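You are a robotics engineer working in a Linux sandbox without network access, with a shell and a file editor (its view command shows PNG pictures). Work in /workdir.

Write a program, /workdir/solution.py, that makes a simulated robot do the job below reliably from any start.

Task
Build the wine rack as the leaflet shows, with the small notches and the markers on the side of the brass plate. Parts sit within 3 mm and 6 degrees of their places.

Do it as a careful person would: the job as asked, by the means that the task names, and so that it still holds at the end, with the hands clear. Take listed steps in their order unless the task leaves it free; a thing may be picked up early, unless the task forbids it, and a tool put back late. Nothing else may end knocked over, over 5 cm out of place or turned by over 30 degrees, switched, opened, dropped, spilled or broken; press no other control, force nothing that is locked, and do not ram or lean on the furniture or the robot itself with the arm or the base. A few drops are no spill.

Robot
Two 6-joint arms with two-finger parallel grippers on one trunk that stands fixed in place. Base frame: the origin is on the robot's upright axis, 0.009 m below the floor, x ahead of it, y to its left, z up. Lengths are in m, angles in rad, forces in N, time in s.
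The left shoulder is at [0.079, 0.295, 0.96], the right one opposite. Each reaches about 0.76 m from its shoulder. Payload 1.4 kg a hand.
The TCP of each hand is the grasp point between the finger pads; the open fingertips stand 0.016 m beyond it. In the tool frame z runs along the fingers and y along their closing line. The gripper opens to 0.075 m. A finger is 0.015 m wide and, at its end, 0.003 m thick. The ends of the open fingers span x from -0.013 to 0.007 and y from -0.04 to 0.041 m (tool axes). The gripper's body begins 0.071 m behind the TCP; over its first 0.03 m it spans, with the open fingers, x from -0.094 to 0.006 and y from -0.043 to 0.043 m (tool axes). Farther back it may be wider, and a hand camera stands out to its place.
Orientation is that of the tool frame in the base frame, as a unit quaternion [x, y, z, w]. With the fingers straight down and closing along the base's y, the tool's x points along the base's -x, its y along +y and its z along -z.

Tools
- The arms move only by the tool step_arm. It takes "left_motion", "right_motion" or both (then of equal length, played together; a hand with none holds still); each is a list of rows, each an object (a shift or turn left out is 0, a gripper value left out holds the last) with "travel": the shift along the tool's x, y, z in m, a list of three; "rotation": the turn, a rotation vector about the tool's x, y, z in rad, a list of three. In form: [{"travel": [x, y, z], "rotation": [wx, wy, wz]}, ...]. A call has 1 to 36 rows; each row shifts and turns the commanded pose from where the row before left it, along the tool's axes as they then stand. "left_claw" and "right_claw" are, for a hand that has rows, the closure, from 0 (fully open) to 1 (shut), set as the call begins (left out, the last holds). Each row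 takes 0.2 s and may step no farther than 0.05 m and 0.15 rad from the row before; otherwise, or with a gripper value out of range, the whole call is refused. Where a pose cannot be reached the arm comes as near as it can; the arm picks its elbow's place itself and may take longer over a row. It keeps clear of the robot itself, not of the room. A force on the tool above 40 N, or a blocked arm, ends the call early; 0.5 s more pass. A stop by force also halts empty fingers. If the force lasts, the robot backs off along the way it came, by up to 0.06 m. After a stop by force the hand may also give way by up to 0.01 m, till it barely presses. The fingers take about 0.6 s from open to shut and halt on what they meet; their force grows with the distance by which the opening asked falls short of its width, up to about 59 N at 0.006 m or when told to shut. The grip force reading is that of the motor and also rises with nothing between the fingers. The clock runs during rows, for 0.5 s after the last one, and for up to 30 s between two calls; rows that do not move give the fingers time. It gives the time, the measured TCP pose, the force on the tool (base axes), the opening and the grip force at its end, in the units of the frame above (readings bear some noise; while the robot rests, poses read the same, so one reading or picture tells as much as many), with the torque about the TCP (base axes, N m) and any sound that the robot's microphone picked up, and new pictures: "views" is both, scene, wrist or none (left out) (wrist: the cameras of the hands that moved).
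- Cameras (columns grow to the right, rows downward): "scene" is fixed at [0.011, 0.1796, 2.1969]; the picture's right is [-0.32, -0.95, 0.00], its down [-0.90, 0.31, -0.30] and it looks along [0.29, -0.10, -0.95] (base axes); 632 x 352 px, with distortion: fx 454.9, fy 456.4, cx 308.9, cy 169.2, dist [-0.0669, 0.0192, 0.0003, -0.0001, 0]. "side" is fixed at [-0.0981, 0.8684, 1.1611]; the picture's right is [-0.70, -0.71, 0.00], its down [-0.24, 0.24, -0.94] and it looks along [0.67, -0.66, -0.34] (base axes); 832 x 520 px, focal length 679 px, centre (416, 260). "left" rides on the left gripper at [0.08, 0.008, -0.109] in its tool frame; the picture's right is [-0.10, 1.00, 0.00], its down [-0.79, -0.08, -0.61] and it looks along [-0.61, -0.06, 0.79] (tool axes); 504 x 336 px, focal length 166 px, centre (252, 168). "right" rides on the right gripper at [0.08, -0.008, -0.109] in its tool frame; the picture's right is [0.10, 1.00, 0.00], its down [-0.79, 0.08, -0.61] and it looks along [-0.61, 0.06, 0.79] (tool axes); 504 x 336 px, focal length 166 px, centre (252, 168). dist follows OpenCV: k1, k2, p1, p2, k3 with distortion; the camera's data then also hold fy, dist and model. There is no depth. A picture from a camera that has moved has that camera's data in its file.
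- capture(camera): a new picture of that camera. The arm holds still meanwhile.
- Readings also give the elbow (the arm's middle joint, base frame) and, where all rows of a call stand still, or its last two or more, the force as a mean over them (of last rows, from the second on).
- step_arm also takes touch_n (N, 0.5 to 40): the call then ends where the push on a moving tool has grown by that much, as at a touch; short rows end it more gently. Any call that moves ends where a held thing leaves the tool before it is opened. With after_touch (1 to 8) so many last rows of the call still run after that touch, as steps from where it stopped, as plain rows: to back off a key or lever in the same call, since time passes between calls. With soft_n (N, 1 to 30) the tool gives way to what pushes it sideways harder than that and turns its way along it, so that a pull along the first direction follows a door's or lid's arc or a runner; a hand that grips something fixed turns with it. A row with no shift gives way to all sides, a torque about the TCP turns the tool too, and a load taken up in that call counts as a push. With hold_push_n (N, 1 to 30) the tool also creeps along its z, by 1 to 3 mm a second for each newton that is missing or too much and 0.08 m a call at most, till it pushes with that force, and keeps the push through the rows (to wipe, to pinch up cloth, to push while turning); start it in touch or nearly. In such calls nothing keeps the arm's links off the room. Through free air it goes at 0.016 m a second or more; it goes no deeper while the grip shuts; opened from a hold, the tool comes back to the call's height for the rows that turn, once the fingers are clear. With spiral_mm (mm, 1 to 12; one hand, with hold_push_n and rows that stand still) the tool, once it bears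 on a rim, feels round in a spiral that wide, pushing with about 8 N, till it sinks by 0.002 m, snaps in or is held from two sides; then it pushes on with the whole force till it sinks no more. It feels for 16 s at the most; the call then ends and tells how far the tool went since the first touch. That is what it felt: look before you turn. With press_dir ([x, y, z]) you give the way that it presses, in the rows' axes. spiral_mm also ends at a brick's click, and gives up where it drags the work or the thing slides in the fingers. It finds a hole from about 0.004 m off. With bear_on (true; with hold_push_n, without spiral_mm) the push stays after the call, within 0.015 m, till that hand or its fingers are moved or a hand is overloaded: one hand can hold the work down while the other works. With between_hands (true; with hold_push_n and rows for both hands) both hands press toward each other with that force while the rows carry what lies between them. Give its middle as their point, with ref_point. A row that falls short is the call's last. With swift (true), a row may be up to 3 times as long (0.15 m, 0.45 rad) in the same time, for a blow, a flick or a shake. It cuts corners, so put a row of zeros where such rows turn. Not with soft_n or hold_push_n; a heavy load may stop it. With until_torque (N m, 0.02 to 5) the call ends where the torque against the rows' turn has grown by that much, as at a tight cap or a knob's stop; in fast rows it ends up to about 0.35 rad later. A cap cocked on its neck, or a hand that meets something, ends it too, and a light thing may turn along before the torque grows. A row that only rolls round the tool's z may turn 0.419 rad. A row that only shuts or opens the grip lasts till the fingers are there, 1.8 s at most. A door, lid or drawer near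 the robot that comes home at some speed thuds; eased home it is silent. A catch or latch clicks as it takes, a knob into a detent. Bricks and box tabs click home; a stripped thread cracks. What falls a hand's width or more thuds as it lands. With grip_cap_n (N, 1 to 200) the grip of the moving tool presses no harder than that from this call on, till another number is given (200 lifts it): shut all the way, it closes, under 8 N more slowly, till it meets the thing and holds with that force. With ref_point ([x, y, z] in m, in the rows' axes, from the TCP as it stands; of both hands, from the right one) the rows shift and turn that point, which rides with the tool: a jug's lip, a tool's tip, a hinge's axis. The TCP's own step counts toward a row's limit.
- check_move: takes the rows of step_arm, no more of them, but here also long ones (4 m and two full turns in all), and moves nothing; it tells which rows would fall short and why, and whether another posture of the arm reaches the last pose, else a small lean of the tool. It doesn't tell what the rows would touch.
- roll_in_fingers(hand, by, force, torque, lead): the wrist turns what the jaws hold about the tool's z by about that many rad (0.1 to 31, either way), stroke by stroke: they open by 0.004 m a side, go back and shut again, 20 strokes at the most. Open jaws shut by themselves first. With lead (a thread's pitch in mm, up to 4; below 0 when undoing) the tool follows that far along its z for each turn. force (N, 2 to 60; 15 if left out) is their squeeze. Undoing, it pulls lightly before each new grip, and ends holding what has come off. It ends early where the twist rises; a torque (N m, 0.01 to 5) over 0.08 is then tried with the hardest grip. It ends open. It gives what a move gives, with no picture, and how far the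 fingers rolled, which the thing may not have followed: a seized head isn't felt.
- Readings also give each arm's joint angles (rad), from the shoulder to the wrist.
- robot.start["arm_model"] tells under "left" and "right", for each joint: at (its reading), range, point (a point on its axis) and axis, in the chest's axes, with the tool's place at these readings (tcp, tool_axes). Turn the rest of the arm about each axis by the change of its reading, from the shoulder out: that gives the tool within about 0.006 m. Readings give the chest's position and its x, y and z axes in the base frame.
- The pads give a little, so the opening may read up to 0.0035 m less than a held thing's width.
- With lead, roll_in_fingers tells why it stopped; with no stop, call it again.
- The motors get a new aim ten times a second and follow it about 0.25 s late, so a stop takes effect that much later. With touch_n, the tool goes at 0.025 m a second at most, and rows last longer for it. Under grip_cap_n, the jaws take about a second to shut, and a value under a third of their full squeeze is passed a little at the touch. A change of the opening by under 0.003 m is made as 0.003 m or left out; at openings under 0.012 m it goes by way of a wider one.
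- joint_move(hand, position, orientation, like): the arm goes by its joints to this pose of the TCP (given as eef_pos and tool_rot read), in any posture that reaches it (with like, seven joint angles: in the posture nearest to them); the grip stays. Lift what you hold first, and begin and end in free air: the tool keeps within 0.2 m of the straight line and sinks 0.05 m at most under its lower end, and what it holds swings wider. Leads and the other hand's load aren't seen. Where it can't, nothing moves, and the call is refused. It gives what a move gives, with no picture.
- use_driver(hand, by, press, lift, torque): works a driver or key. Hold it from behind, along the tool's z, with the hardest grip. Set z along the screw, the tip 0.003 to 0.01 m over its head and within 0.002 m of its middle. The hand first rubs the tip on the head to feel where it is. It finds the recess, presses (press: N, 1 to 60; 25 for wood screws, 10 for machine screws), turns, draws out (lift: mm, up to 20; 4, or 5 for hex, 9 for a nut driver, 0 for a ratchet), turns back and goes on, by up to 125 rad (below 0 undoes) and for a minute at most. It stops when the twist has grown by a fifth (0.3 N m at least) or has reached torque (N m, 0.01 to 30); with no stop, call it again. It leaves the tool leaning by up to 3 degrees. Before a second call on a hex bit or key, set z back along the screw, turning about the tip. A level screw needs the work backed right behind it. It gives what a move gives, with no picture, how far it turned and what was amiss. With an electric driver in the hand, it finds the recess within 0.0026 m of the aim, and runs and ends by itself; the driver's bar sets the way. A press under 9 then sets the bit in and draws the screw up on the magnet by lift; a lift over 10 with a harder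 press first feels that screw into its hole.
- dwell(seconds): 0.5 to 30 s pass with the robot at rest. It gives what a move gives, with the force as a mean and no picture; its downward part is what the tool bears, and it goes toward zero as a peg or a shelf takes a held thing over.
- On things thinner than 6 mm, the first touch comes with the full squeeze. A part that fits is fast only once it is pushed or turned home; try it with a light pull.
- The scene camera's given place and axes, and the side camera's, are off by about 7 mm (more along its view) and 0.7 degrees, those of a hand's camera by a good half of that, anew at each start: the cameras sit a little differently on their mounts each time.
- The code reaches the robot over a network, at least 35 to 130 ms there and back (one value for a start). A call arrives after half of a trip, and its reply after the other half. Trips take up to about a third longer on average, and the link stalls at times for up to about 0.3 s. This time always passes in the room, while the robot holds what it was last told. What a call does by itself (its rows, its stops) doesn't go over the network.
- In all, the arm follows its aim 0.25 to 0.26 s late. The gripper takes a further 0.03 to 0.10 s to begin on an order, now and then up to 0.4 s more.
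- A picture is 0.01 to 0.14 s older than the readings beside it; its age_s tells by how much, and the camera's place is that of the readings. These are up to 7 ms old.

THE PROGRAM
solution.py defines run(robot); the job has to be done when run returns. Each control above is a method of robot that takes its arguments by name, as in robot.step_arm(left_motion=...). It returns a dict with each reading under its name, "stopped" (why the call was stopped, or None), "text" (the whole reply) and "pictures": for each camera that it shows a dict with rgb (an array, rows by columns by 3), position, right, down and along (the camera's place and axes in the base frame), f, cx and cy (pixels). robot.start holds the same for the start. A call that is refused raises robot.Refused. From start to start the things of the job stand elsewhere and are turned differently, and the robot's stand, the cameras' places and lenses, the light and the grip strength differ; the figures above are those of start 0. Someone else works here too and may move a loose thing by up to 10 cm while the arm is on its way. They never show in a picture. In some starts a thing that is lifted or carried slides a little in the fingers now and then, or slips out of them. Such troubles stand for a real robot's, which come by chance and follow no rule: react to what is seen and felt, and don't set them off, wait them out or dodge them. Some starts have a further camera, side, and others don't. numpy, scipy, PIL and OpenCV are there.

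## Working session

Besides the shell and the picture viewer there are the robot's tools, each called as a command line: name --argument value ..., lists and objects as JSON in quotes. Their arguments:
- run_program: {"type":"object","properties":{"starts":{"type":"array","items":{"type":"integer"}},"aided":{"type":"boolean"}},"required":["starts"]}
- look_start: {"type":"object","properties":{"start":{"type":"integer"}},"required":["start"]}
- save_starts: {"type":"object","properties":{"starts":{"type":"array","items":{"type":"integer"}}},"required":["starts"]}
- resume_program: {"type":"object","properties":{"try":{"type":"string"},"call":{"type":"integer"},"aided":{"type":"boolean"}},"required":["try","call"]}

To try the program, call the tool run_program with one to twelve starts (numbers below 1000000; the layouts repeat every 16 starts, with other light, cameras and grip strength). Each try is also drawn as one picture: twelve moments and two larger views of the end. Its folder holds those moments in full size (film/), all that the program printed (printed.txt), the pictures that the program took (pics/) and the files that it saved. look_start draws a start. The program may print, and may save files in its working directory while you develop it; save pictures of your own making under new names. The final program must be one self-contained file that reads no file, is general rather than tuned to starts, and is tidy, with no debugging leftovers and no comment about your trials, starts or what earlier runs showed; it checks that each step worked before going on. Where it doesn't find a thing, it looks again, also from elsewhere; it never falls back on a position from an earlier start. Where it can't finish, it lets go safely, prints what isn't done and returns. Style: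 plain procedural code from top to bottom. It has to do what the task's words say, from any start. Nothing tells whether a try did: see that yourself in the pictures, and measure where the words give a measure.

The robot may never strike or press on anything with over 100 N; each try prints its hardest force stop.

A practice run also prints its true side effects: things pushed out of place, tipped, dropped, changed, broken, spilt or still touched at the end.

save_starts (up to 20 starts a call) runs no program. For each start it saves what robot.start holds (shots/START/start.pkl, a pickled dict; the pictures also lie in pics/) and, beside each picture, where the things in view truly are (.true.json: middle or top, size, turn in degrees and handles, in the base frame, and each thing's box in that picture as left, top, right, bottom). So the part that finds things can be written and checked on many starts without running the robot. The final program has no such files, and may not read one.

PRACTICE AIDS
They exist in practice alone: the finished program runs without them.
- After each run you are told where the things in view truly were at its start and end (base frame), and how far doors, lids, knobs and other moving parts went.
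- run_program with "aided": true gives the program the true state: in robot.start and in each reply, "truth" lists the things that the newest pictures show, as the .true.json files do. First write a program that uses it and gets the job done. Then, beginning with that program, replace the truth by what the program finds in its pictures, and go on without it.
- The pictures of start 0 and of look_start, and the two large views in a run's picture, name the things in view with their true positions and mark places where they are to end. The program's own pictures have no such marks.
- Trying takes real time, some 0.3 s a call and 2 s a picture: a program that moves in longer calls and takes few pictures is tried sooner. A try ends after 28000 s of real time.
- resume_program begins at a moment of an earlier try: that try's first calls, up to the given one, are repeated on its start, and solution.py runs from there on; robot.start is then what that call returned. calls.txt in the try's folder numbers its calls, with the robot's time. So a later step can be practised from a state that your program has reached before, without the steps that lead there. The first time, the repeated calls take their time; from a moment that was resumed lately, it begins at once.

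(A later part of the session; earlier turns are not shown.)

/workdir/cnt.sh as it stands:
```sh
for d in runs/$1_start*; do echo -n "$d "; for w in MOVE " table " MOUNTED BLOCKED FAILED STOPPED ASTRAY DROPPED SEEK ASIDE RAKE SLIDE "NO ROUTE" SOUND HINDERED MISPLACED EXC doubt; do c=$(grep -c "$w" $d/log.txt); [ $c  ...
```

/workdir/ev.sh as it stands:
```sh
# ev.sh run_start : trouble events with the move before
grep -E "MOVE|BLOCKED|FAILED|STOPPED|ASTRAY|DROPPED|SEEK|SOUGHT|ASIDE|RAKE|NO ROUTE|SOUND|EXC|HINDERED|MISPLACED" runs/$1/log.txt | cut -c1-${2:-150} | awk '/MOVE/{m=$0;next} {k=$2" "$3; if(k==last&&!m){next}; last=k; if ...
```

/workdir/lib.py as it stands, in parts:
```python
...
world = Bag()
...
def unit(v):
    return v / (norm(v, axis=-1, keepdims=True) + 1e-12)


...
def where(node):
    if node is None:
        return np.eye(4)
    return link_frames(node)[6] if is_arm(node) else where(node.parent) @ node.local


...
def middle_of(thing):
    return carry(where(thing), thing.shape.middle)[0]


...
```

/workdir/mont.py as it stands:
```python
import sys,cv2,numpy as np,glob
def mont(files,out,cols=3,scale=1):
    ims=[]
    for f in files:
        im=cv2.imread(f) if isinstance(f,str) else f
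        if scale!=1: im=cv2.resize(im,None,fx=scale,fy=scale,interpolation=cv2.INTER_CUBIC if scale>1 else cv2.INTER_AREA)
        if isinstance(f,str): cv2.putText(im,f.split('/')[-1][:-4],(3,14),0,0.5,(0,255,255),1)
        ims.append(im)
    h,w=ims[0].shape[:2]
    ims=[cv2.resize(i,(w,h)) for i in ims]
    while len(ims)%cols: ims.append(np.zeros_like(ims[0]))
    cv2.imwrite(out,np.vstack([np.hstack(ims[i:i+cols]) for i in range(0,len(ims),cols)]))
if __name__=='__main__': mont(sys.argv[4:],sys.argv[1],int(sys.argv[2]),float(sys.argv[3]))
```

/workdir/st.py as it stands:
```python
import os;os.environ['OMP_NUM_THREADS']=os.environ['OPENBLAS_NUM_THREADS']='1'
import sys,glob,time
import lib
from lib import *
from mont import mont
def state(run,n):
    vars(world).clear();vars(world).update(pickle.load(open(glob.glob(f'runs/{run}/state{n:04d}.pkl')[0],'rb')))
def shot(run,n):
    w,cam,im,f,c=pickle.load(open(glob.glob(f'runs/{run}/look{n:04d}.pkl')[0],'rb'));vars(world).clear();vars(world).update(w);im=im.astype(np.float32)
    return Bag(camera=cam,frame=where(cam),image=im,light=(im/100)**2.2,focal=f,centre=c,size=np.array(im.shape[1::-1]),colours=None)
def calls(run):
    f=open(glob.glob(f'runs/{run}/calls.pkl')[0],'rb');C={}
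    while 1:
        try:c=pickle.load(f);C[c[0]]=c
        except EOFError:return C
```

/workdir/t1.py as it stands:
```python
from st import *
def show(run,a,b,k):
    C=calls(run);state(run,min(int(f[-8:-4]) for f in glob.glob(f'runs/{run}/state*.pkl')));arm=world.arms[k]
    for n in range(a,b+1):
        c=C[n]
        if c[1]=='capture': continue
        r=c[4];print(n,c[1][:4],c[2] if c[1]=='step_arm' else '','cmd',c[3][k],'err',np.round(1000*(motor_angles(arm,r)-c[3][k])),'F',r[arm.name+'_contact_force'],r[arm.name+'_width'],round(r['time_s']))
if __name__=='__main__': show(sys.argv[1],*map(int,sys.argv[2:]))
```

```bash
cd /workdir && R=runs/018_start29; ls $R | head -20; D=$(dirname $(find $R -name log.txt)); python3 mont.py v/a.png 2 0.9 $D/look0232.jpg $D/look0244.jpg $D/look0247.jpg $D/look0253.jpg; python3 t1.py 018_start29 236 256 left | cut -c1-220
```

```text
calls.pkl
calls.txt
film
film.png
log.txt
look0040.jpg
look0040.pkl
look0043.jpg
look0043.pkl
look0048.jpg
look0048.pkl
look0051.jpg
look0051.pkl
look0058.jpg
look0058.pkl
look0061.jpg
look0061.pkl
look0064.jpg
look0064.pkl
look0069.jpgTraceback (most recent call last):
  File "/workdir/t1.py", line 8, in <module>
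    if __name__=='__main__': show(sys.argv[1],*map(int,sys.argv[2:]))
                             ~~~~^^^^^^^^^^^^^^^^^^^^^^^^^^^^^^^^^^^^
ValueError: invalid literal for int() with base 10: 'left'
```

View /workdir/v/a.png

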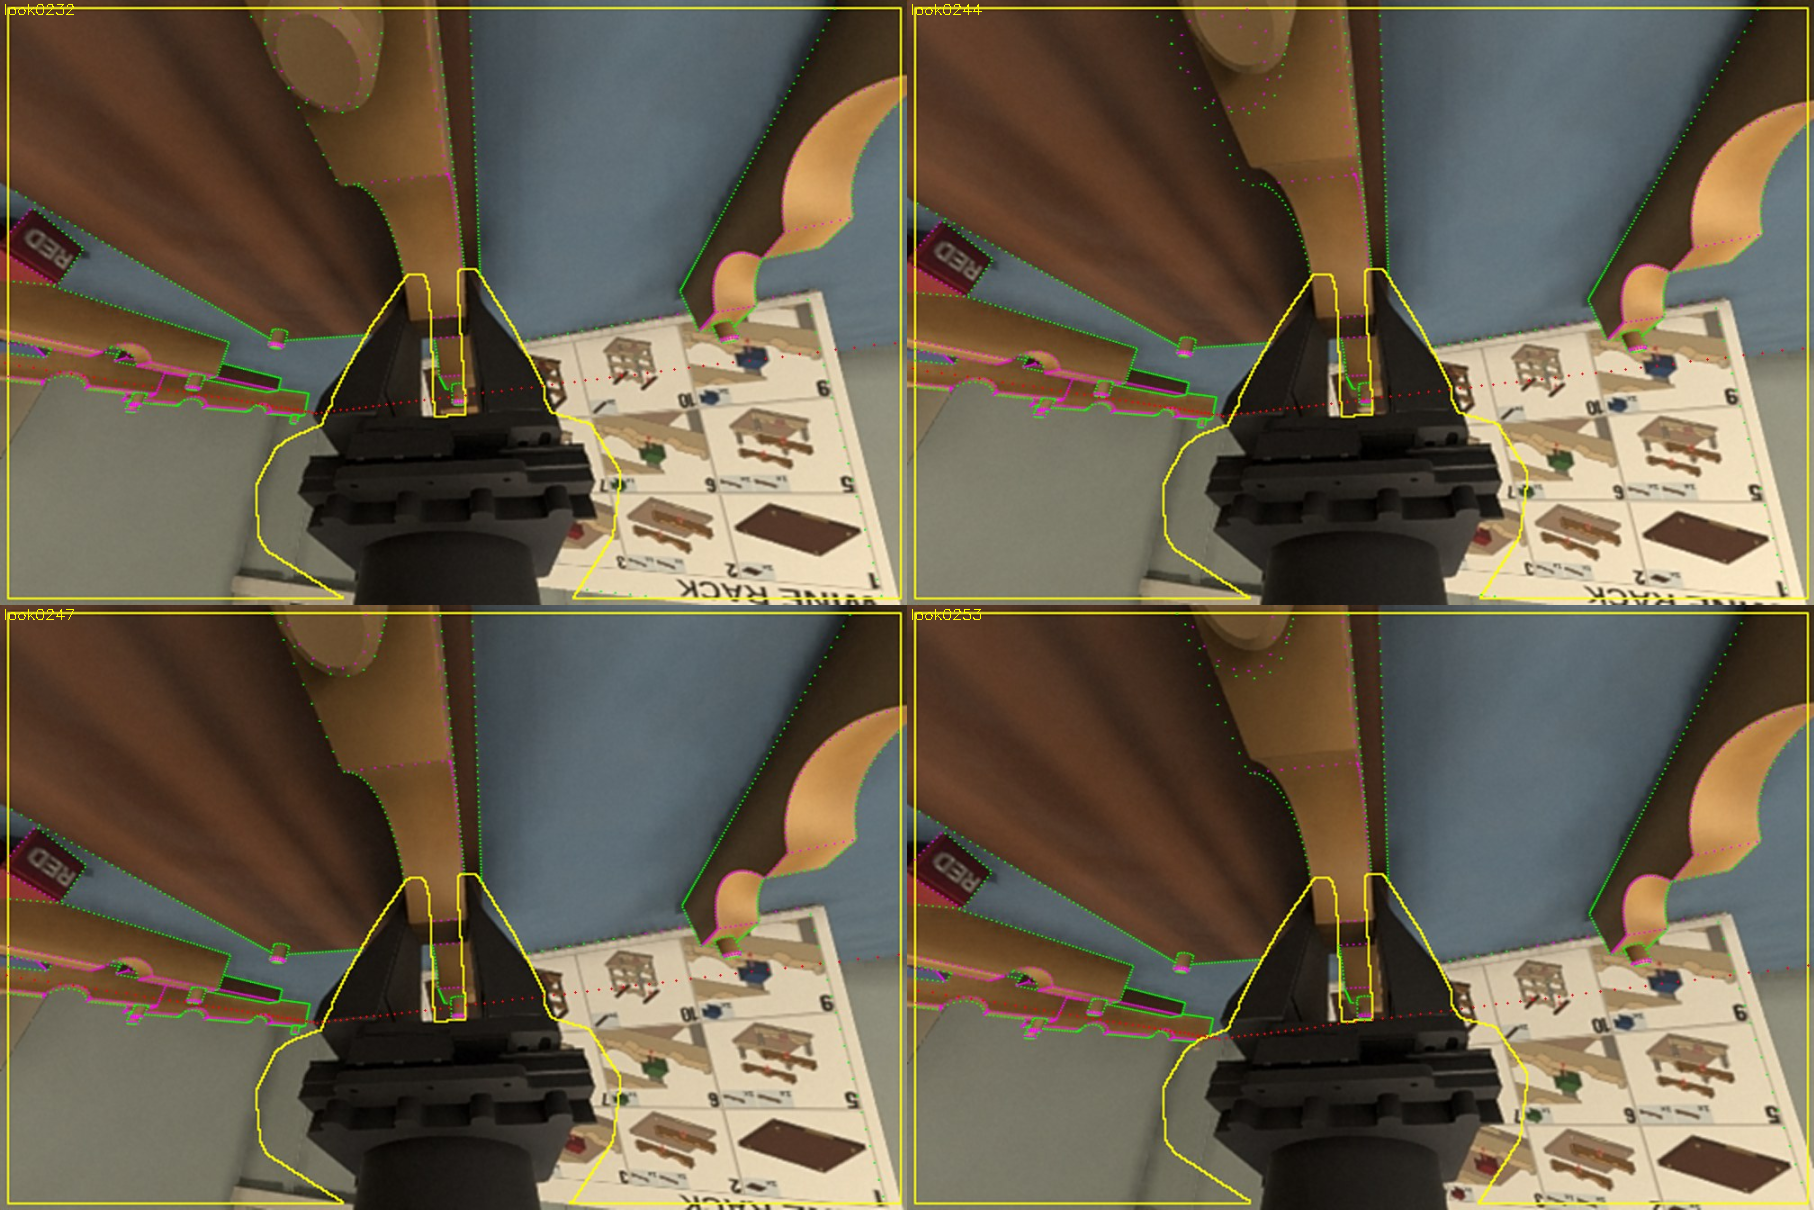

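```bash
cd /workdir && cat t1.py; python3 t1.py 018_start29 236 256 0 | cut -c1-220
```

```text
from st import *
def show(run,a,b,k):
    C=calls(run);state(run,min(int(f[-8:-4]) for f in glob.glob(f'runs/{run}/state*.pkl')));arm=world.arms[k]
    for n in range(a,b+1):
        c=C[n]
        if c[1]=='capture': continue
        r=c[4];print(n,c[1][:4],c[2] if c[1]=='step_arm' else '','cmd',c[3][k],'err',np.round(1000*(motor_angles(arm,r)-c[3][k])),'F',r[arm.name+'_contact_force'],r[arm.name+'_width'],round(r['time_s']))
if __name__=='__main__': show(sys.argv[1],*map(int,sys.argv[2:]))
236 step {} cmd [-0.655  0.781 -0.127 -1.136  0.045  0.097] err [ 2.  9.  8.  8. -3. -1.] F [-2.5, 1.7, -2.0] 0.0238 533
237 step {} cmd [-0.655  0.782 -0.13  -1.135  0.046  0.097] err [ 1. 18. -4. 11. -0. -3.] F [-0.7, 0.4, -0.9] 0.0238 536
238 step {} cmd [-0.655  0.823 -0.13  -1.135  0.046  0.097] err [  1. -17.  -2.   9.  -2.  -3.] F [-2.4, 1.3, 0.3] 0.0238 537
239 step {} cmd [-0.655  0.834 -0.13  -1.135  0.046  0.097] err [  0. -24.  -3.   9.  -1.  -3.] F [-2.5, 1.8, 2.9] 0.0238 538
240 step {} cmd [-0.655  0.847 -0.13  -1.135  0.046  0.097] err [  0. -34.  -3.   4.  -1.  -2.] F [-3.6, 2.4, 3.5] 0.0238 540
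241 step {} cmd [-0.656  0.829 -0.109 -1.145  0.045  0.098] err [ -1. -15.  -6.  -7.  -0.  -1.] F [-2.3, 2.1, 2.2] 0.0238 544
242 step {} cmd [-0.656  0.856 -0.094 -1.142  0.045  0.098] err [  1. -40. -20. -12.  -3.  -2.] F [-4.2, 3.4, 6.4] 0.0238 549
243 dwel  cmd [-0.656  0.856 -0.094 -1.142  0.045  0.098] err [  1. -40. -20. -12.  -3.  -2.] F [-4.4, 1.5, 6.9] 0.0238 550
245 step {} cmd [-0.653  0.882 -0.077 -1.124  0.039  0.096] err [ -2. -58. -47. -19.   1.  -1.] F [-4.6, 2.9, 9.9] 0.0238 555
246 dwel  cmd [-0.653  0.882 -0.077 -1.124  0.039  0.096] err [ -2. -58. -47. -19.   1.  -1.] F [-4.7, 2.4, 10.9] 0.0238 556
248 step {} cmd [-0.653  0.968 -0.168 -0.985  0.039  0.104] err [  -3. -100.  -41.  -64.   -1.   -6.] F [-1.3, 2.1, 14.6] 0.0238 561
249 dwel  cmd [-0.653  0.968 -0.168 -0.985  0.039  0.104] err [  -4. -100.  -41.  -64.   -1.   -5.] F [-3.0, 1.4, 15.5] 0.0238 562
251 step {} cmd [-0.654  0.999 -0.151 -0.981  0.033  0.108] err [  -2. -125.  -62.  -65.    5.  -10.] F [-5.2, 2.4, 18.9] 0.0238 566
252 dwel  cmd [-0.654  0.999 -0.151 -0.981  0.033  0.108] err [  -2. -125.  -62.  -64.    5.  -10.] F [-5.5, 2.5, 18.3] 0.0238 567
254 step {} cmd [-0.643  0.863 -0.306 -0.914  0.069  0.071] err [-9. -1. 34. -3. -2.  1.] F [-7.6, 4.7, -3.6] 0.0238 575
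255 step {} cmd [-0.657  0.802 -0.266 -0.941  0.039  0.099] err [  1.  49.  15.  11.  21. -12.] F [2.6, -0.4, -5.0] 0.0238 577
256 dwel  cmd [-0.657  0.802 -0.266 -0.941  0.039  0.099] err [  1.  49.  15.  11.  21. -12.] F [2.0, 0.3, -4.3] 0.0238 578
```

```bash
cd /workdir && sh cnt.sh 018; cat t_slip.py; python3 t_slip.py 018 | cut -c1-170 | tail -40
```

```text
runs/018_start19 MOVE:24  table :4 MOUNTED:20 BLOCKED:4 SEEK:1 RAKE:1 SLIDE:1 MISPLACED:1 doubt:50 
runs/018_start20 MOVE:33  table :11 MOUNTED:22 BLOCKED:8 FAILED:1 STOPPED:1 SEEK:1 SLIDE:2 MISPLACED:3 doubt:82 
runs/018_start22 MOVE:26  table :5 MOUNTED:21 BLOCKED:1 SEEK:3 RAKE:1 SLIDE:1 MISPLACED:3 doubt:31 
runs/018_start25 MOVE:29  table :5 MOUNTED:21 FAILED:3 SEEK:1 ASIDE:2 SLIDE:1 MISPLACED:2 doubt:38 
runs/018_start26 MOVE:32  table :11 MOUNTED:20 FAILED:5 SEEK:4 ASIDE:1 SLIDE:1 MISPLACED:1 doubt:76 
runs/018_start27 MOVE:33  table :6 MOUNTED:27 SLIDE:1 MISPLACED:8 doubt:22 
runs/018_start28 MOVE:23  table :4 MOUNTED:19 SEEK:1 SLIDE:1 doubt:41 
runs/018_start29 MOVE:6  table :5 FAILED:1 ASTRAY:3 ASIDE:19 SLIDE:2 SOUND:1 HINDERED:15 doubt:108 
runs/018_start30 MOVE:19  table :5 MOUNTED:14 BLOCKED:4 SLIDE:1 doubt:36 
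runs/018_start31 MOVE:35  table :6 MOUNTED:26 BLOCKED:1 FAILED:4 SEEK:2 ASIDE:3 SLIDE:1 MISPLACED:7 doubt:84 
runs/018_start34 MOVE:32  table :9 MOUNTED:20 BLOCKED:1 FAILED:4 SEEK:2 ASIDE:3 SLIDE:2 MISPLACED:1 doubt:117 
runs/018_start39 MOVE:40  table :10 MOUNTED:26 BLOCKED:1 FAILED:4 SEEK:4 ASIDE:1 SLIDE:1 HINDERED:1 MISPLACED:7 doubt:117 
import re,glob,sys,numpy as np
for f in sorted(glob.glob(f'/workdir/runs/{sys.argv[1]}*/log.txt')):
    last=None;out=[]
    for l in open(f):
        if ' grip ' in l: last=None
        m=re.match(r'\[(\d+)\]    held (\w+) s(\d+) m(\S+) t(\S+) \[(.*?)\] \[(.*?)\]',l)
        if m:
            p=np.array(m[6].split(),float);z=np.array(m[7].split(),float)
            if last is not None and (np.linalg.norm(p-last[0])>1.8 or np.linalg.norm(z-last[1])>.03): out.append(f'{m[1]}:{m[2]} {np.linalg.norm(p-last[0]):.1f}mm {np.degrees(np.linalg.norm(z-last[1])):.1f}d')
            last=p,z
    print(f[14:-8],len(out),' | '.join(out[:12]))
018_start19 1 804:top8 5.3mm 2.4d
018_start20 0 
018_start22 1 735:bott3 5.8mm 2.6d
018_start25 2 212:bott6 2.5mm 0.2d | 794:bott5 4.8mm 0.9d
018_start26 0 
018_start27 3 201:bott6 5.5mm 0.2d | 213:bott6 4.3mm 0.9d | 255:neck2 6.6mm 1.0d
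018_start28 0 
018_start29 10 247:bott6 1.3mm 3.2d | 263:bott6 2.6mm 2.2d | 281:bott6 1.4mm 5.1d | 287:bott6 4.1mm 5.4d | 302:bott6 0.8mm 3.1d | 317:bott6 3.8mm 1.9d | 323:bott6 10.8mm 
018_start30 0 
018_start31 4 120:red18 0.6mm 3.0d | 569:gree19 1.9mm 0.8d | 802:neck4 9.3mm 1.8d | 829:neck4 8.1mm 0.8d
018_start34 5 51:neck3 4.1mm 2.9d | 738:bott7 7.4mm 1.7d | 806:neck4 4.0mm 1.0d | 834:neck4 3.9mm 0.7d | 865:neck4 7.0mm 0.9d
018_start39 3 166:red18 3.8mm 18.7d | 861:gree19 2.7mm 0.3d | 1257:top8 3.8mm 0.2d
```

```bash
cd /workdir && for s in 19 20 22 25 26; do echo == $s; sh ev.sh 018_start$s 110; done
```

```text
== 19
[227] MOVE red18 left slot 1.373 [ 0.266 -0.033  0.777]
[263] MISPLACED red18 [4.762 0.6   0.094]
[693] MOVE blue20 left slot 1.219 [ 0.265 -0.031  0.974]
[729] RAKE top8 right [ 0.567 -0.089 -0.819  0.656 -0.394  0.763] [-0.128  0.02  -0.   ]
[739] SEEK top8 False
[748] SOUGHT top8 True [ 0.511 -0.381  0.742 -0.    -0.    -1.832]
[748] MOVE top8 right slot 0.9943 [ 0.358 -0.129  1.001]
[772] BLOCKED 0
[782] BLOCKED 1
[791] BLOCKED 2
[801] BLOCKED 3
== 20
[206] MOVE post10 right table 4.488 [ 0.33  -0.26   0.734]
[212] FAILED post10
[212] SEEK base0 True
[219] MOVE post10 right table 4.939 [ 0.34  -0.27   0.734]
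[260] STOPPED stopped in row 23 (left hand): the held thing left the tool; the commanded pose is now the measu
[270] MOVE bott5 left slot 1.559 [ 0.549 -0.086  0.757]
[299] BLOCKED 0
[309] BLOCKED 1
[318] BLOCKED 2
[328] BLOCKED 3
[336] BLOCKED 4
[345] BLOCKED 5
[885] MOVE blue20 right slot 1.251 [ 0.45  -0.213  0.967]
[919] MISPLACED blue20 [ 2.098 -0.157  0.019]
[919] MOVE blue20 right slot 4.357 [ 0.451 -0.213  0.967]
[943] BLOCKED 0
[961] MISPLACED blue20 [2.029 0.32  0.031]
[961] MOVE blue20 right slot 4.85 [ 0.451 -0.213  0.967]
[993] MISPLACED blue20 [2.361 0.3   0.055]
[993] MOVE blue20 right slot 4.884 [ 0.451 -0.213  0.967]
[1017] BLOCKED 0
== 22
[61] MOVE neck7 right table 8.744 [ 0.62  -0.49   0.731]
[85] SEEK top8 True
[233] MOVE red18 left slot 2.206 [ 0.401 -0.132  0.767]
[275] MISPLACED red18 [ 1.942  0.082 -0.033]
[275] MOVE red18 right slot 3.804 [ 0.402 -0.133  0.767]
[312] MISPLACED red18 [2.089 0.141 0.026]
[693] MOVE bott3 left slot 2.28 [ 0.512 -0.017  0.952]
[722] BLOCKED 0
[743] SEEK top9 True
[821] MOVE top8 right slot 1.198 [ 0.534 -0.15   0.991]
[854] RAKE top9 left [ 0.611  0.199 -0.766  0.705  0.51   0.753] [-0.19  -0.062 -0.   ]
[866] SEEK top9 False
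[875] SOUGHT top9 True [ 0.509  0.443  0.733  0.     0.    -1.289]
[899] MOVE top9 right slot 2.022 [ 0.381 -0.002  0.992]
[936] MISPLACED blue20 [ 1.608 -0.126 -0.082]
== 25
[217] MOVE neck2 right slot 1.1 [0.33  0.056 0.758]
[264] FAILED neck2
[264] ASIDE neck2
[498] MOVE neck4 right slot 1.634 [0.33  0.055 0.856]
[534] FAILED neck4
[534] ASIDE neck4
[640] MOVE post16 left slot 1.139 [0.48  0.176 0.895]
[671] MISPLACED gree19 [ 1.099 -0.594 -3.842]
[702] MOVE post11 right slot 1.127 [ 0.339 -0.052  0.895]
[710] FAILED post11
[710] SEEK base0 True
[845] MOVE blue20 right slot 1.365 [0.33  0.055 0.967]
[878] MISPLACED blue20 [-2.861  0.36   0.027]
== 26
[103] MOVE post14 left table 4.319 [0.32  0.28  0.742]
[112] FAILED post14
[112] SEEK base0 True
[115] MOVE post14 left table 4.943 [0.33  0.42  0.741]
[122] FAILED post14
[122] SEEK neck5 True
[126] MOVE post14 left table 4.797 [0.32  0.38  0.742]
[131] FAILED post14
[131] SEEK bott3 True
[134] MOVE post14 left table 6.459 [0.33  0.38  0.742]
[138] FAILED post14
[138] SEEK bott3 True
[396] MOVE post16 left slot 0.8752 [0.452 0.201 0.805]
[425] MISPLACED red18 [ 4.13  -1.435  3.174]
[425] MOVE red18 left slot 3.703 [0.325 0.055 0.779]
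[464] FAILED red18
[464] ASIDE red18
```

```bash
cd /workdir && for s in 27 28 30 31 34 39; do echo == $s; sh ev.sh 018_start$s 100; done
```

```text
== 27
[762] MOVE blue20 right slot 2.15 [0.371 0.016 0.973]
[799] MISPLACED blue20 [-2.971  0.001  0.004]
[799] MOVE blue20 left slot 4.413 [0.371 0.016 0.973]
[834] MISPLACED blue20 [ 3.085  0.032 -0.009]
[834] MOVE blue20 left slot 5.033 [0.37  0.016 0.973]
[868] MISPLACED blue20 [ 3.72  -0.044  0.048]
[934] MOVE top9 left slot 1.068 [0.433 0.134 0.999]
[965] MISPLACED blue20 [ 2.411 -0.215 -0.081]
[965] MOVE blue20 left slot 6.862 [0.368 0.016 0.973]
[998] MISPLACED blue20 [2.643 0.207 0.005]
[998] MOVE blue20 left slot 6.982 [0.369 0.015 0.973]
[1030] MISPLACED blue20 [2.657 0.26  0.01 ]
[1030] MOVE blue20 left slot 6.463 [0.37  0.015 0.973]
[1063] MISPLACED blue20 [ 2.705  0.11  -0.001]
[1063] MOVE blue20 left slot 5.785 [0.37  0.015 0.973]
[1096] MISPLACED blue20 [2.656 0.151 0.009]
== 28
[622] MOVE neck4 right slot 3.126 [0.235 0.073 0.95 ]
[654] SEEK top8 True
== 30
[251] MOVE red18 left slot 1.107 [0.32  0.12  0.773]
[279] BLOCKED 0
[296] BLOCKED 1
[310] BLOCKED 2
[323] BLOCKED 3
== 31
[246] MOVE red18 left slot 1.049 [0.317 0.072 0.781]
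[281] MISPLACED red18 [ 1.766 -0.01   0.067]
[413] MOVE post12 left slot 0.7803 [0.281 0.173 0.808]
[445] SEEK red18 True
[507] MOVE gree19 left table 7.644 [0.26  0.5   0.746]
[514] FAILED gree19
[514] SEEK gree19 True
[517] MOVE gree19 left slot 2.857 [0.317 0.071 0.88 ]
[552] MISPLACED gree19 [5.061 0.682 0.021]
[552] MOVE gree19 right slot 4.109 [0.316 0.072 0.88 ]
[576] BLOCKED 0
[591] MISPLACED gree19 [ 2.394  0.105 -0.138]
[780] MOVE neck4 right slot 1.3 [0.317 0.072 0.964]
[796] FAILED neck4
[796] ASIDE neck4
[810] MOVE neck4 right slot 1.228 [0.317 0.073 0.964]
[824] FAILED neck4
[824] ASIDE neck4
[837] MOVE neck4 right slot 2.042 [0.317 0.073 0.964]
[851] FAILED neck4
[851] ASIDE neck4
[895] MOVE blue20 left slot 1.193 [0.317 0.073 0.978]
[932] MISPLACED blue20 [ 3.693  0.47  -0.03 ]
[932] MOVE blue20 left slot 4.295 [0.318 0.072 0.979]
[966] MISPLACED blue20 [2.548 0.486 0.025]
[966] MOVE blue20 left slot 4.852 [0.318 0.072 0.979]
[997] MISPLACED blue20 [5.503 0.412 0.086]
[997] MOVE blue20 left slot 4.621 [0.318 0.072 0.979]
[1032] MISPLACED blue20 [2.515 0.397 0.002]
== 34
[151] MOVE blue20 left table 5.527 [0.38  0.63  0.746]
[155] FAILED blue20
[155] SEEK blue20 True
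[295] MOVE red18 left slot 1.144 [0.355 0.039 0.782]
[322] BLOCKED 0
[370] MOVE post14 left slot 0.93 [0.503 0.164 0.808]
[401] SEEK red18 True
[656] MOVE post10 right slot 1.324 [0.343 0.148 0.906]
[687] MISPLACED gree19 [-1.55  -0.69   0.248]
[783] MOVE neck4 right slot 1.163 [0.355 0.041 0.964]
[800] FAILED neck4
[800] ASIDE neck4
[814] MOVE neck4 right slot 1.804 [0.354 0.041 0.964]
[829] FAILED neck4
[829] ASIDE neck4
[843] MOVE neck4 right slot 1.788 [0.355 0.041 0.964]
[859] FAILED neck4
[859] ASIDE neck4
== 39
[301] MOVE red18 left slot 1.075 [0.355 0.038 0.773]
[337] MISPLACED red18 [3.239 0.009 0.135]
[337] MOVE red18 left slot 4.143 [0.356 0.038 0.773]
[371] MISPLACED red18 [2.254 0.231 0.046]
[371] MOVE red18 right slot 4.171 [0.356 0.039 0.773]
[407] MISPLACED red18 [-2.65   0.004  0.002]
[441] MOVE post11 right slot 1.013 [ 0.524 -0.055  0.8  ]
[464] HINDERED 2 0.008064
[465] FAILED post11
[465] MISPLACED red18 [2.37  0.239 0.043]
[465] ASIDE post11
[478] MOVE red18 left slot 5.711 [0.356 0.039 0.773]
[486] FAILED red18
[486] SEEK red18 True
[561] MOVE post16 left slot 0.9283 [0.506 0.161 0.799]
[591] SEEK red18 True
[626] MOVE post15 left slot 0.7946 [0.347 0.147 0.799]
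[663] SEEK red18 True
[699] MOVE neck4 right slot 0.8427 [0.356 0.039 0.857]
[707] FAILED neck4
[707] SEEK base0 True
[815] MOVE post14 left slot 1.017 [0.506 0.161 0.897]
[844] MISPLACED gree19 [ 3.691 -0.417 -3.59 ]
[844] MOVE gree19 right slot 3.866 [0.356 0.039 0.871]
[877] MISPLACED gree19 [-1.828 -0.086 -0.137]
[1063] MOVE blue20 right slot 1.354 [0.356 0.039 0.969]
[1099] MISPLACED blue20 [-1.912  0.305 -0.054]
[1140] MOVE top8 right slot 2.619 [ 0.445 -0.061  0.996]
[1146] FAILED top8
[1146] MOVE top9 left slot 3.754 [ 0.445 -0.061  0.996]
[1177] BLOCKED 0
```

```bash
cd /workdir && cat > t_mark.py <<'EOF'
from st import *
import re
def truth_at(C,n,name):
    for k in range(n,n+60):
        t=C.get(k) and C[k][4].get('truth')
        if t:
            d={x['name']:x for x in t}
            m=[v for kk,v in d.items() if name in kk and 'marker' in kk];b=[v for kk,v in d.items() if kk.startswith('base') or 'base' in kk]
            if m and b:
                y=np.radians(b[0]['yaw']);g=np.array(m[0]['centre'])-b[0]['centre'];return g,y
for d in sorted(glob.glob(f'runs/{sys.argv[1]}_start*')):
    run=d[5:];L=open(d+'/log.txt').read().split('\n');C=calls(run)
    for i,l in enumerate(L):
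        m=re.match(r'\[(\d+)\] MOUNTED (red|gree|blue)\S* \[(.*?)\]',l)
        if m:
            n=int(m[1]);j=i
            while ' MOVE ' not in L[j]: j-=1
            seg=L[j:i];ab=[s for s in seg if ' above ' in s][-1];nd=[s for s in seg if ' nodded ' in s or 'pressed' in s][-1]
            f=lambda s:np.array(re.findall(r'\[(.*?)\]',s)[1].split(),float)
            shot(run,n);p=[t for t in world.parts if t.kind.startswith(m[2])][0];arm=world.arms['right' in L[j]]
            T=inv(where(p))@where(arm);sg=np.sign(T[0,0]);rad=unit((where(arm)-arm.shoulder)[:3,3]*[1,1,0])@where(p)[:3,0]*sg
            t=truth_at(C,n,m[2]);tx=None
            if t: ax=np.array([np.cos(t[1]),np.sin(t[1]),0]);ax*=np.sign(ax@where(p)[:3,0]);tx=round(1000*t[0]@ax*sg,1)
            h=[s for s in seg if ' held ' in s][-1]
            print(run[-2:],n,m[2][0],arm.name[0],'tilt',round(np.degrees(np.arcsin(T[0,2]*sg))),'rad',round(rad,1),'above',f(ab)[[0,2,4]]*[sg,1,sg],'nod',f(nd)[[0,2,4]]*[sg,1,sg],'P' if 'pressed' in nd else '','est',float(m[3].split()[0])*sg,'true',tx,' '.join(h.split()[3:6]))
EOF
python3 t_mark.py 018
```

```text
19 263 r l tilt -33 rad -0.9 above [-1.3  5.5 15.1] nod [-4.  -0.7 14.8]  est -4.8 true -4.4 s14 m0.47 t0.00
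19 296 r l tilt -10 rad -0.9 above [-3.4  6.2 15.9] nod [-0.8 -0.1 -2.2]  est -0.1 true -1.3 s15 m0.51 t0.03
19 515 g r tilt -7 rad -0.7 above [-1.   6.4 11.9] nod [ 0.1 -0.8 -4.9]  est -0.3 true -0.8 s16 m0.80 t0.03
19 729 b l tilt -25 rad -0.9 above [-0.6  6.3 17.1] nod [-1.6 -0.6 -2.8]  est -1.2 true None s17 m0.84 t0.02
20 457 r r tilt -32 rad -0.7 above [-1.5  6.2 11.7] nod [-0.4 -1.2  1.4]  est -0.9 true -1.0 s12 m0.56 t0.02
20 673 g r tilt 0 rad -0.7 above [-1.1  6.7 14.3] nod [ 0.5 -1.  -0.4]  est 0.8 true 0.6 s15 m0.51 t0.41
20 919 b r tilt -23 rad -0.7 above [-0.8  6.5 11.7] nod [-1.6 -0.5  0.6]  est -2.1 true None s14 m0.77 t0.25
20 961 b r tilt -24 rad -0.7 above [-0.6  6.5 11.4] nod [-1.4 -0.6 -1.6]  est -2.0 true None s15 m0.83 t0.28
20 993 b r tilt -33 rad -0.7 above [-0.5  6.2 10.4] nod [-1.2 -0.4  0.4]  est -2.4 true None s13 m0.86 t0.04
20 1035 b r tilt -24 rad -0.7 above [ 0.5  6.1 13.4] nod [-0.2 -0.9  1.4]  est 0.1 true None s14 m0.86 t0.26
22 275 r l tilt -23 rad -1.0 above [-3.3  6.9 14. ] nod [-1.6 -1.5  1.7]  est -1.9 true -2.1 s15 m0.70 t0.12
22 312 r r tilt -17 rad -0.3 above [-0.8  4.7  7.2] nod [-0.7 -0.6  2.7]  est -2.1 true -2.1 s17 m0.66 t0.06
22 347 r l tilt -31 rad -1.0 above [-1.5  5.8 10.5] nod [ 1.2 -1.7 -2.7]  est 0.9 true 0.7 s14 m0.65 t0.02
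22 571 g r tilt -16 rad -0.3 above [-0.6  5.8  3.9] nod [-0.1 -1.5 -4. ]  est 0.0 true 0.7 s19 m0.68 t0.27
22 821 b l tilt -38 rad -1.0 above [-0.5  6.7 14. ] nod [-1.2 -1.2  1.5]  est -1.2 true None s13 m0.71 t0.08
25 346 r l tilt -16 rad -0.7 above [-1.4  5.5 14.6] nod [-0.6 -1.3 -0.9]  est -0.9 true -0.0 s16 m0.68 t0.16
25 610 g r tilt -14 rad -0.7 above [-0.3  6.4 19.2] nod [ 0.  -1.   3.2]  est 0.3 true -1.1 s17 m0.86 t0.04
25 702 g l tilt -8 rad -0.7 above [-1.3  6.5 15.5] nod [ 0.4 -1.4 -1.6]  est 0.7 true 2.1 s16 m0.75 t0.43
25 878 b r tilt -33 rad -0.7 above [0.5 5.  5.1] nod [-2.  -0.9  1. ]  est -2.9 true None s14 m0.94 t0.00
25 912 b l tilt -24 rad -0.7 above [ 0.3  5.9 13.9] nod [-0.7 -1.1  0.9]  est -1.1 true None s18 m0.93 t0.05
26 366 r l tilt -15 rad -0.8 above [-2.9  6.  16.5] nod [-0.8 -0.9 -2.3]  est -0.6 true -0.4 s17 m0.47 t0.07
26 508 r l tilt 2 rad -0.8 above [-2.9  7.2 15.6] nod [ 0.1 -0.6 -6.9]  est 0.5 true 0.9 s16 m0.45 t0.30
26 659 g l tilt -6 rad -0.8 above [-1.5  7.  18.7] nod [-0.  -0.7 -5.2]  est 0.8 true 0.9 s17 m0.49 t0.30
26 884 b l tilt -24 rad -0.8 above [-0.7  6.5 17. ] nod [-0.6 -1.1  0.1]  est -0.2 true None s19 m0.82 t0.04
27 296 r l tilt -24 rad -0.8 above [-1.5  4.  10.8] nod [-0.8 -0.3  0.8]  est 0.7 true 2.1 s17 m0.56 t0.06
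27 544 g l tilt -25 rad -0.8 above [-1.3  5.4 13.9] nod [ -0.5   1.2 -18.1] P est 0.5 true 0.7 s15 m0.76 t0.18
27 799 b r tilt -41 rad -0.6 above [0.3 7.6 8.3] nod [-3.  -0.2  6.7]  est -3.0 true None s14 m0.93 t0.06
27 834 b l tilt -32 rad -0.8 above [-0.3  7.7 14.7] nod [-3.5 -1.3  4.9]  est -3.1 true None s15 m0.83 t0.01
27 868 b l tilt -40 rad -0.8 above [ 0.3  6.2 10.2] nod [-3.3 -1.3 10.4]  est -3.7 true None s14 m0.75 t0.00
27 901 b l tilt -32 rad -0.8 above [-0.3  5.4 12.6] nod [-2.2 -1.2  3.5]  est -2.0 true None s16 m0.82 t0.01
27 998 b l tilt -32 rad -0.8 above [-0.7  7.2 16.4] nod [-2.6 -1.3  4.2]  est -2.6 true None s15 m0.88 t0.00
27 1030 b l tilt -32 rad -0.8 above [-0.1  7.7 14.3] nod [-2.6 -1.2  2.4]  est -2.7 true None s15 m0.90 t0.01
27 1063 b l tilt -32 rad -0.8 above [ 0.4  4.8 11.8] nod [-2.9 -1.3  6.8]  est -2.7 true None s15 m0.89 t0.01
27 1096 b l tilt -32 rad -0.8 above [ 0.3  6.  11.4] nod [-2.6 -1.2  4.7]  est -2.7 true None s15 m0.88 t0.00
27 1128 b l tilt -32 rad -0.8 above [ 0.9  9.2 17.3] nod [-1.6 -0.9  2.2]  est -1.1 true None s16 m0.87 t0.00
28 256 r l tilt 9 rad -0.8 above [-2.6  4.8 18.4] nod [ 0.9  0.5 -7.2]  est 1.4 true 2.2 s14 m0.39 t0.19
28 469 g l tilt -6 rad -0.8 above [-1.9  6.4 21.7] nod [ -0.8   0.1 -15.3]  est 0.3 true 1.2 s15 m0.36 t0.29
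28 692 b l tilt -24 rad -0.8 above [ 0.7  6.1 11.3] nod [ -2.2  -0.3 -11.3]  est -0.8 true None s12 m0.83 t0.07
30 364 r l tilt -34 rad -0.5 above [-1.9  6.2 13.4] nod [-1.5 -0.2  5.1] P est 0.6 true 0.1 s10 m0.48 t0.00
30 578 g l tilt 1 rad -0.5 above [-0.4  5.4 11.7] nod [ 0.2 -0.8 -7. ]  est 1.4 true 1.1 s16 m0.46 t0.33
31 281 r l tilt -14 rad -0.9 above [-2.6  4.9 16.3] nod [-0.9 -0.  -3.4]  est -1.8 true -1.6 s17 m0.51 t0.17
31 320 r r tilt -12 rad -0.6 above [-1.5  5.4  7.7] nod [-0.4 -1.3 -2.7]  est -1.1 true -0.6 s17 m0.85 t0.11
31 552 g l tilt -40 rad -0.9 above [-1.1  6.3 17.6] nod [-5.1 -0.7 10. ]  est -5.1 true -3.8 s14 m0.86 t0.13
31 591 g r tilt -17 rad -0.6 above [-0.5  7.4 13.5] nod [ 0.6 -3.5  0.6]  est 2.4 true 6.6 s14 m0.73 t0.03
31 628 g l tilt -16 rad -0.9 above [-1.8  7.  18. ] nod [-0.8 -0.2 -1.4]  est -1.2 true -0.3 s17 m0.66 t0.16
31 932 b l tilt -25 rad -0.9 above [ 0.6  4.7 10.8] nod [-4.3 -0.6 -2. ]  est -3.7 true None s18 m0.90 t0.08
31 966 b l tilt -24 rad -0.9 above [ 0.4  6.3 17.4] nod [-2.3 -0.4  1.7]  est -2.5 true None s16 m0.87 t0.08
31 997 b l tilt -32 rad -0.9 above [0.8 5.3 8.5] nod [-4.9 -0.4  3.3]  est -5.5 true None s16 m0.86 t0.02
31 1032 b l tilt -24 rad -0.9 above [-0.5  6.  21.4] nod [-2.1 -0.2 -3.6]  est -2.5 true None s16 m0.88 t0.04
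31 1064 b l tilt -25 rad -0.9 above [ 0.3  5.7 18.5] nod [-0.4 -0.4 -5.2]  est -0.5 true None s20 m0.91 t0.10
34 340 r l tilt -14 rad -0.7 above [-2.   4.9 14.5] nod [-0.5 -1.  -0.4]  est -1.1 true -0.6 s17 m0.36 t0.04
34 564 g l tilt -7 rad -0.7 above [-0.3  3.2  3.5] nod [ 0.4 -1.  -3.9]  est 0.1 true 0.4 s19 m0.43 t0.27
34 723 g l tilt 1 rad -0.7 above [-1.7  5.7 11. ] nod [-0.3 -0.9 -7. ]  est -0.5 true -0.6 s17 m0.53 t0.54
34 943 b l tilt -41 rad -0.7 above [ 0.5  4.7 13.3] nod [-2.  -1.2  9.2]  est 0.2 true None s17 m0.64 t0.00
39 337 r l tilt -6 rad -0.7 above [-2.5  7.2 14.4] nod [-1.1 -0.4 -5.9]  est -3.2 true -4.1 s17 m0.39 t0.04
39 371 r l tilt -25 rad -0.7 above [-2.3  7.  12.9] nod [-1.1 -0.2  1.8]  est -2.3 true -2.0 s15 m0.47 t0.00
39 407 r r tilt -14 rad -0.7 above [-2.   5.  10.1] nod [-1.  -0.8  1.1]  est -2.6 true -2.0 s17 m0.84 t0.10
39 441 r l tilt -15 rad -0.7 above [-2.1  5.3 12.3] nod [-1.7 -1.  -0.1]  est -1.9 true -2.1 s19 m0.50 t0.03
39 531 r r tilt -31 rad -0.7 above [-1.6  6.3  8.3] nod [ 0.1 -1.3  0.8]  est -0.7 true -1.0 s11 m0.71 t0.38
39 778 g l tilt -20 rad -0.7 above [-0.8  5.6 14. ] nod [-0.7 -0.2 -0.2]  est -0.3 true -0.0 s16 m0.58 t0.05
39 877 g r tilt -16 rad -0.7 above [-1.3  7.8 -0.7] nod [  0.8  -4.  -17. ]  est -1.8 true -2.0 s18 m0.63 t0.02
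39 910 g r tilt -25 rad -0.7 above [-0.7  6.8 10.9] nod [-0.4 -1.1 -1.4]  est 0.0 true 0.0 s13 m0.86 t0.01
39 1099 b r tilt -32 rad -0.7 above [0.2 5.8 9.9] nod [-1.8 -1.1  2.8]  est -1.9 true None s15 m0.91 t0.00
39 1140 b l tilt -51 rad -0.7 above [1.2 7.7 9.5] nod [-2.7 -0.3  5.4]  est -1.0 true None s0 m0.00 t0.00
```

```bash
cd /workdir && cat > t_jump.py <<'EOF'
from st import *
import re
for d in sorted(sum([glob.glob(f'runs/{a}_start*') for a in sys.argv[1:]],[])):
    run=d[5:];C=calls(run);last={};out=[];near={}
    if run=='018_start29': continue
    for n,c in C.items():
        r=c[4];t=r.get('truth')
        if 'left_eef_pos' in r:
            for name,(k,p,y) in last.items():
                for a in ('left','right'):
                    if r[a+'_width']<.0335 and norm(np.array(r[a+'_eef_pos'])-p)<(.16 if 'base' in name else .13 if 'rail' in name or 'bar' in name else .035): near[name]=n
        for x in t or []:
            p=np.array(x['centre']);name=x['name']
            if name in last:
                k,q,y=last[name]
                if norm(p-q)>.0016 and near.get(name,-9)<k-3: out.append(f'{k}-{n} {name} {np.round(1000*(p-q))}')
            last[name]=n,p,x['yaw']
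    print(run,len(out),' | '.join(out[:8]))
EOF
python3 t_jump.py 017 018 | cut -c1-500; ls runs/018_start22 | grep -v "look\|state"
```

```text
017_start16 13660 1-1 rack post [-99. 313.   0.] | 1-1 rack post [69. 23.  0.] | 1-1 rack post [-43. -90.   0.] | 1-1 bottle rail [-50.  39.   0.] | 1-1 neck rail [  7. -63.   0.] | 1-1 rack post [  74. -531.    0.] | 1-1 rack post [ 146. -209.    0.] | 1-1 rack post [-139.   65.    0.]
017_start17 26260 1-1 rack post [66. 23.  0.] | 1-1 rack post [ 123. -417.    0.] | 1-1 rack post [-45. -47.   0.] | 1-1 bottle rail [39. 71.  0.] | 1-1 neck rail [  2. -78.   0.] | 1-1 rack post [ 43. -49.   0.] | 1-1 rack post [ -25. -307.    0.] | 1-1 rack post [101.  31.   0.]
017_start18 13829 1-1 rack post [ 49. 458.   0.] | 1-1 rack post [-81. -95.   0.] | 1-1 rack post [  73. -294.    0.] | 1-1 bottle rail [-115.   58.    0.] | 1-1 neck rail [-73. -54.   0.] | 1-1 rack post [  -8. -239.    0.] | 1-1 rack post [ 231. -320.    0.] | 1-1 rack post [-285.   33.    0.]
017_start21 18028 1-1 rack post [187. 510.   0.] | 1-1 rack post [-64. -43.   0.] | 1-1 rack post [-122. -104.    0.] | 1-1 bottle rail [122.  35.   0.] | 1-1 neck rail [-10. -70.   0.] | 1-1 rack post [ -62. -372.    0.] | 1-1 rack post [119. 203.   0.] | 1-1 rack post [  70. -468.    0.]
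017_start23 11892 1-1 rack post [  10. -131.    0.] | 1-1 rack post [ 59. 247.   0.] | 1-1 rack post [185. 147.   0.] | 1-1 bottle rail [-159.   46.    0.] | 1-1 neck rail [-44. -86.   0.] | 1-1 rack post [-276. -580.    0.] | 1-1 rack post [ 4. 87.  0.] | 1-1 rack post [ 54. 162.   0.]
017_start24 9714 1-1 rack post [38. 46.  0.] | 1-1 rack post [-153. -144.    0.] | 1-1 rack post [71. 43.  0.] | 1-1 bottle rail [53. 57.  0.] | 1-1 neck rail [-73. -72.   0.] | 1-1 rack post [ -29. -527.    0.] | 1-1 rack post [-75. -42.   0.] | 1-1 rack post [24. 81.  0.]
018_start19 10522 1-1 rack post [-158.   13.    0.] | 1-1 rack post [129. 192.   0.] | 1-1 rack post [ -43. -160.    0.] | 1-1 bottle rail [-10.  72.   0.] | 1-1 neck rail [-83. -71.   0.] | 1-1 rack post [ -48. -688.    0.] | 1-1 rack post [-23. 411.   0.] | 1-1 rack post [  14. -187.    0.]
018_start20 13827 1-1 rack post [-149. -164.    0.] | 1-1 rack post [ 44. -81.   0.] | 1-1 rack post [  2. 224.   0.] | 1-1 bottle rail [16. 79.  0.] | 1-1 neck rail [-37. -53.   0.] | 1-1 rack post [ -63. -454.    0.] | 1-1 rack post [ 65. 124.   0.] | 1-1 rack post [-156. -332.    0.]
018_start22 11615 1-1 rack post [121.  34.   0.] | 1-1 rack post [-146. -255.    0.] | 1-1 rack post [-16. 138.   0.] | 1-1 bottle rail [155.  28.   0.] | 1-1 neck rail [-54. -52.   0.] | 1-1 rack post [  22. -411.    0.] | 1-1 rack post [ -15. -254.    0.] | 1-1 rack post [-81. -13.   0.]
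018_start25 11997 1-1 rack post [ 37. -48.   0.] | 1-1 rack post [ -14. -209.    0.] | 1-1 rack post [ 72. 461.   0.] | 1-1 bottle rail [47. 81.  0.] | 1-1 neck rail [-120.  -58.    0.] | 1-1 rack post [ -46. -858.    0.] | 1-1 rack post [ -2. 461.   0.] | 1-1 rack post [-79. -35.   0.]
018_start26 11611 1-1 rack post [248.  24.   0.] | 1-1 rack post [-170.   21.    0.] | 1-1 rack post [338. 242.   0.] | 1-1 bottle rail [24. 76.  0.] | 1-1 neck rail [-12. -51.   0.] | 1-1 rack post [-317. -650.    0.] | 1-1 rack post [-81.  76.   0.] | 1-1 rack post [ -10. -138.    0.]
018_start27 13959 1-1 rack post [ -73. -224.    0.] | 1-1 rack post [155. 262.   0.] | 1-1 rack post [150. -18.   0.] | 1-1 bottle rail [35. 72.  0.] | 1-1 neck rail [ 45. -68.   0.] | 1-1 rack post [-414. -698.    0.] | 1-1 rack post [ 61. 166.   0.] | 1-1 rack post [  71. -222.    0.]
018_start28 9207 1-1 rack post [  -1. -387.    0.] | 1-1 rack post [169. 551.   0.] | 1-1 rack post [137.  13.   0.] | 1-1 bottle rail [-43. 104.   0.] | 1-1 neck rail [-22. -48.   0.] | 1-1 rack post [-368. -408.    0.] | 1-1 rack post [114. 117.   0.] | 1-1 rack post [-120. -396.    0.]
018_start30 8835 1-1 rack post [-60. -55.   0.] | 1-1 rack post [-21.  55.   0.] | 1-1 rack post [  31. -261.    0.] | 1-1 bottle rail [86. 84.  0.] | 1-1 neck rail [-15. -73.   0.] | 1-1 rack post [ -46. -286.    0.] | 1-1 rack post [-107. -180.    0.] | 1-1 rack post [ 56. 307.   0.]
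018_start31 13781 1-1 rack post [ 20. 331.   0.] | 1-1 rack post [127. 135.   0.] | 1-1 rack post [ -59. -216.    0.] | 1-1 bottle rail [59. 48.  0.] | 1-1 neck rail [  5. -74.   0.] | 1-1 rack post [ -35. -114.    0.] | 1-1 rack post [  -1. -267.    0.] | 1-1 rack post [  75. -307.    0.]
018_start34 12759 1-1 rack post [ 49. 458.   0.] | 1-1 rack post [-81. -95.   0.] | 1-1 rack post [  73. -294.    0.] | 1-1 bottle rail [-115.   58.    0.] | 1-1 neck rail [-73. -54.   0.] | 1-1 rack post [  -8. -239.    0.] | 1-1 rack post [ 231. -320.    0.] | 1-1 rack post [-285.   33.    0.]
018_start39 15693 1-1 rack post [   9. -131.    0.] | 1-1 rack post [ 59. 247.   0.] | 1-1 rack post [185. 147.   0.] | 1-1 bottle rail [-159.   45.    0.] | 1-1 neck rail [-44. -86.   0.] | 1-1 rack post [-276. -581.    0.] | 1-1 rack post [ 4. 88.  0.] | 1-1 rack post [ 54. 162.   0.]
calls.pkl
calls.txt
film
film.png
log.txt
pics
printed.txt
solution.py
```

```bash
cd /workdir && cat > t_jump.py <<'EOF'
from st import *
for d in sorted(sum([glob.glob(f'runs/{a}_start*') for a in sys.argv[1:]],[])):
    run=d[5:];C=calls(run);seen={};out=[];hands=[]
    if run=='018_start29': continue
    state(run,min(int(f[-8:-4]) for f in glob.glob(d+'/state*.pkl')));first=np.array([middle_of(t) for t in world.things])
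    for n,c in C.items():
        r=c[4];t=r.get('truth')
        if 'left_eef_pos' in r: hands+=[(n,np.array(r[a+'_eef_pos'])) for a in ('left','right') if r[a+'_width']<.0365 and abs(r[a+'_width']-.035)>.0002]
        if c[1]!='capture': continue
        for x in t or []:
            p=np.array(x['centre']);name=x['name'];old=seen.setdefault(name,[])
            g=min([p-q for q in old],key=norm,default=np.ones(3))
            if norm(g)>.0016:
                R=.18 if 'base' in name else .13 if 'rail' in name or 'bar' in name else .045
                if not any(k>n-12 and norm(h-p)<R for k,h in hands) and (norm(g)<.012 or norm(first-p,axis=1).min()>.015) and 'leaf' not in name: out.append(f'{n} {name} z{p[2]:.2f} {np.round(1000*g)}')
                old.append(p)
    print(run,len(out),' | '.join(out[:7]))
EOF
python3 t_jump.py 017 018 | sed 's/  */ /g' | cut -c1-330
```

```text
017_start16 6 485 rack post z0.83 [-1. -2. 1.] | 677 green wine marker z0.88 [0. 2. 0.] | 706 bottle rail z0.76 [3. 1. 0.] | 731 rack post z0.93 [ 2. -1. 0.] | 854 bottle rail z0.97 [2. 0. 0.] | 854 green wine marker z0.88 [2. 1. 0.]
017_start17 2 246 bottle rail z0.79 [-2. 0. 0.] | 582 green wine marker z0.89 [ 0. -2. 0.]
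017_start18 3 566 rack post z0.84 [ 2. -1. 0.] | 787 rack post z0.94 [2. 0. 0.] | 975 green wine marker z0.89 [ 1. 2. -1.]
017_start21 2 955 green wine marker z0.74 [-47. -26. 0.] | 1242 rack post z0.93 [2. 0. 0.]
017_start23 12 520 red wine marker z0.79 [ 1. -2. 0.] | 738 rack post z0.94 [10. 1. 1.] | 738 rack post z0.94 [8. 0. 1.] | 738 rack post z0.84 [3. 0. 1.] | 738 rack post z0.84 [3. 1. 1.] | 738 bottle rail z0.89 [6. 1. 1.] | 754 rack post z0.94 [5. 1. 0.]
017_start24 0 
018_start19 7 811 rack post z0.94 [-2. -1. 0.] | 811 rack post z0.94 [-2. 0. 0.] | 811 bottle rail z0.99 [-3. -1. 0.] | 811 neck rail z0.99 [-3. 0. 0.] | 811 green wine marker z0.89 [-2. -1. 0.] | 811 rack post z0.94 [-3. 0. 0.] | 811 rack post z0.94 [-2. 1. 0.]
018_start20 2 993 green wine marker z0.88 [2. 0. 0.] | 1053 rack post z0.93 [1. 2. 0.]
018_start22 2 735 rack post z0.93 [ 2. -1. 0.] | 771 green wine marker z0.88 [ 0. -2. 0.]
018_start25 6 565 rack post z0.83 [ 1. -2. 0.] | 666 rack post z0.93 [2. 1. 0.] | 797 rack post z0.93 [-1. 1. 1.] | 972 bottle rail z0.98 [-2. 0. 0.] | 972 rack post z0.93 [-1. -1. -1.] | 972 rack post z0.93 [-2. 0. 0.]
018_start26 3 589 rack post z0.84 [2. 0. 0.] | 612 rack post z0.84 [-1. -2. 1.] | 750 red wine marker z0.79 [-2. 1. 0.]
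018_start27 2 664 rack post z0.94 [2. 0. 0.] | 757 green wine marker z0.89 [-1. -2. -1.]
018_start28 1 716 bottle rail z0.98 [-2. 0. 0.]
018_start30 0 
018_start31 10 513 green wine marker z0.76 [55. 53. 0.] | 1089 bottle rail z0.99 [ 2. -1. 0.] | 1120 bottle rail z0.89 [2. 1. 0.] | 1120 rack post z0.84 [2. 1. 0.] | 1120 rack post z0.94 [3. 0. 0.] | 1120 bottle rail z0.99 [2. 1. 0.] | 1120 green wine marker z0.89 [2. 1. 0.]
018_start34 3 651 green wine marker z0.90 [-1. 2. 0.] | 764 rack post z0.94 [1. 2. 0.] | 970 neck rail z0.99 [-2. 0. 0.]
018_start39 1 1188 bottle rail z0.98 [2. 0. 0.]
```

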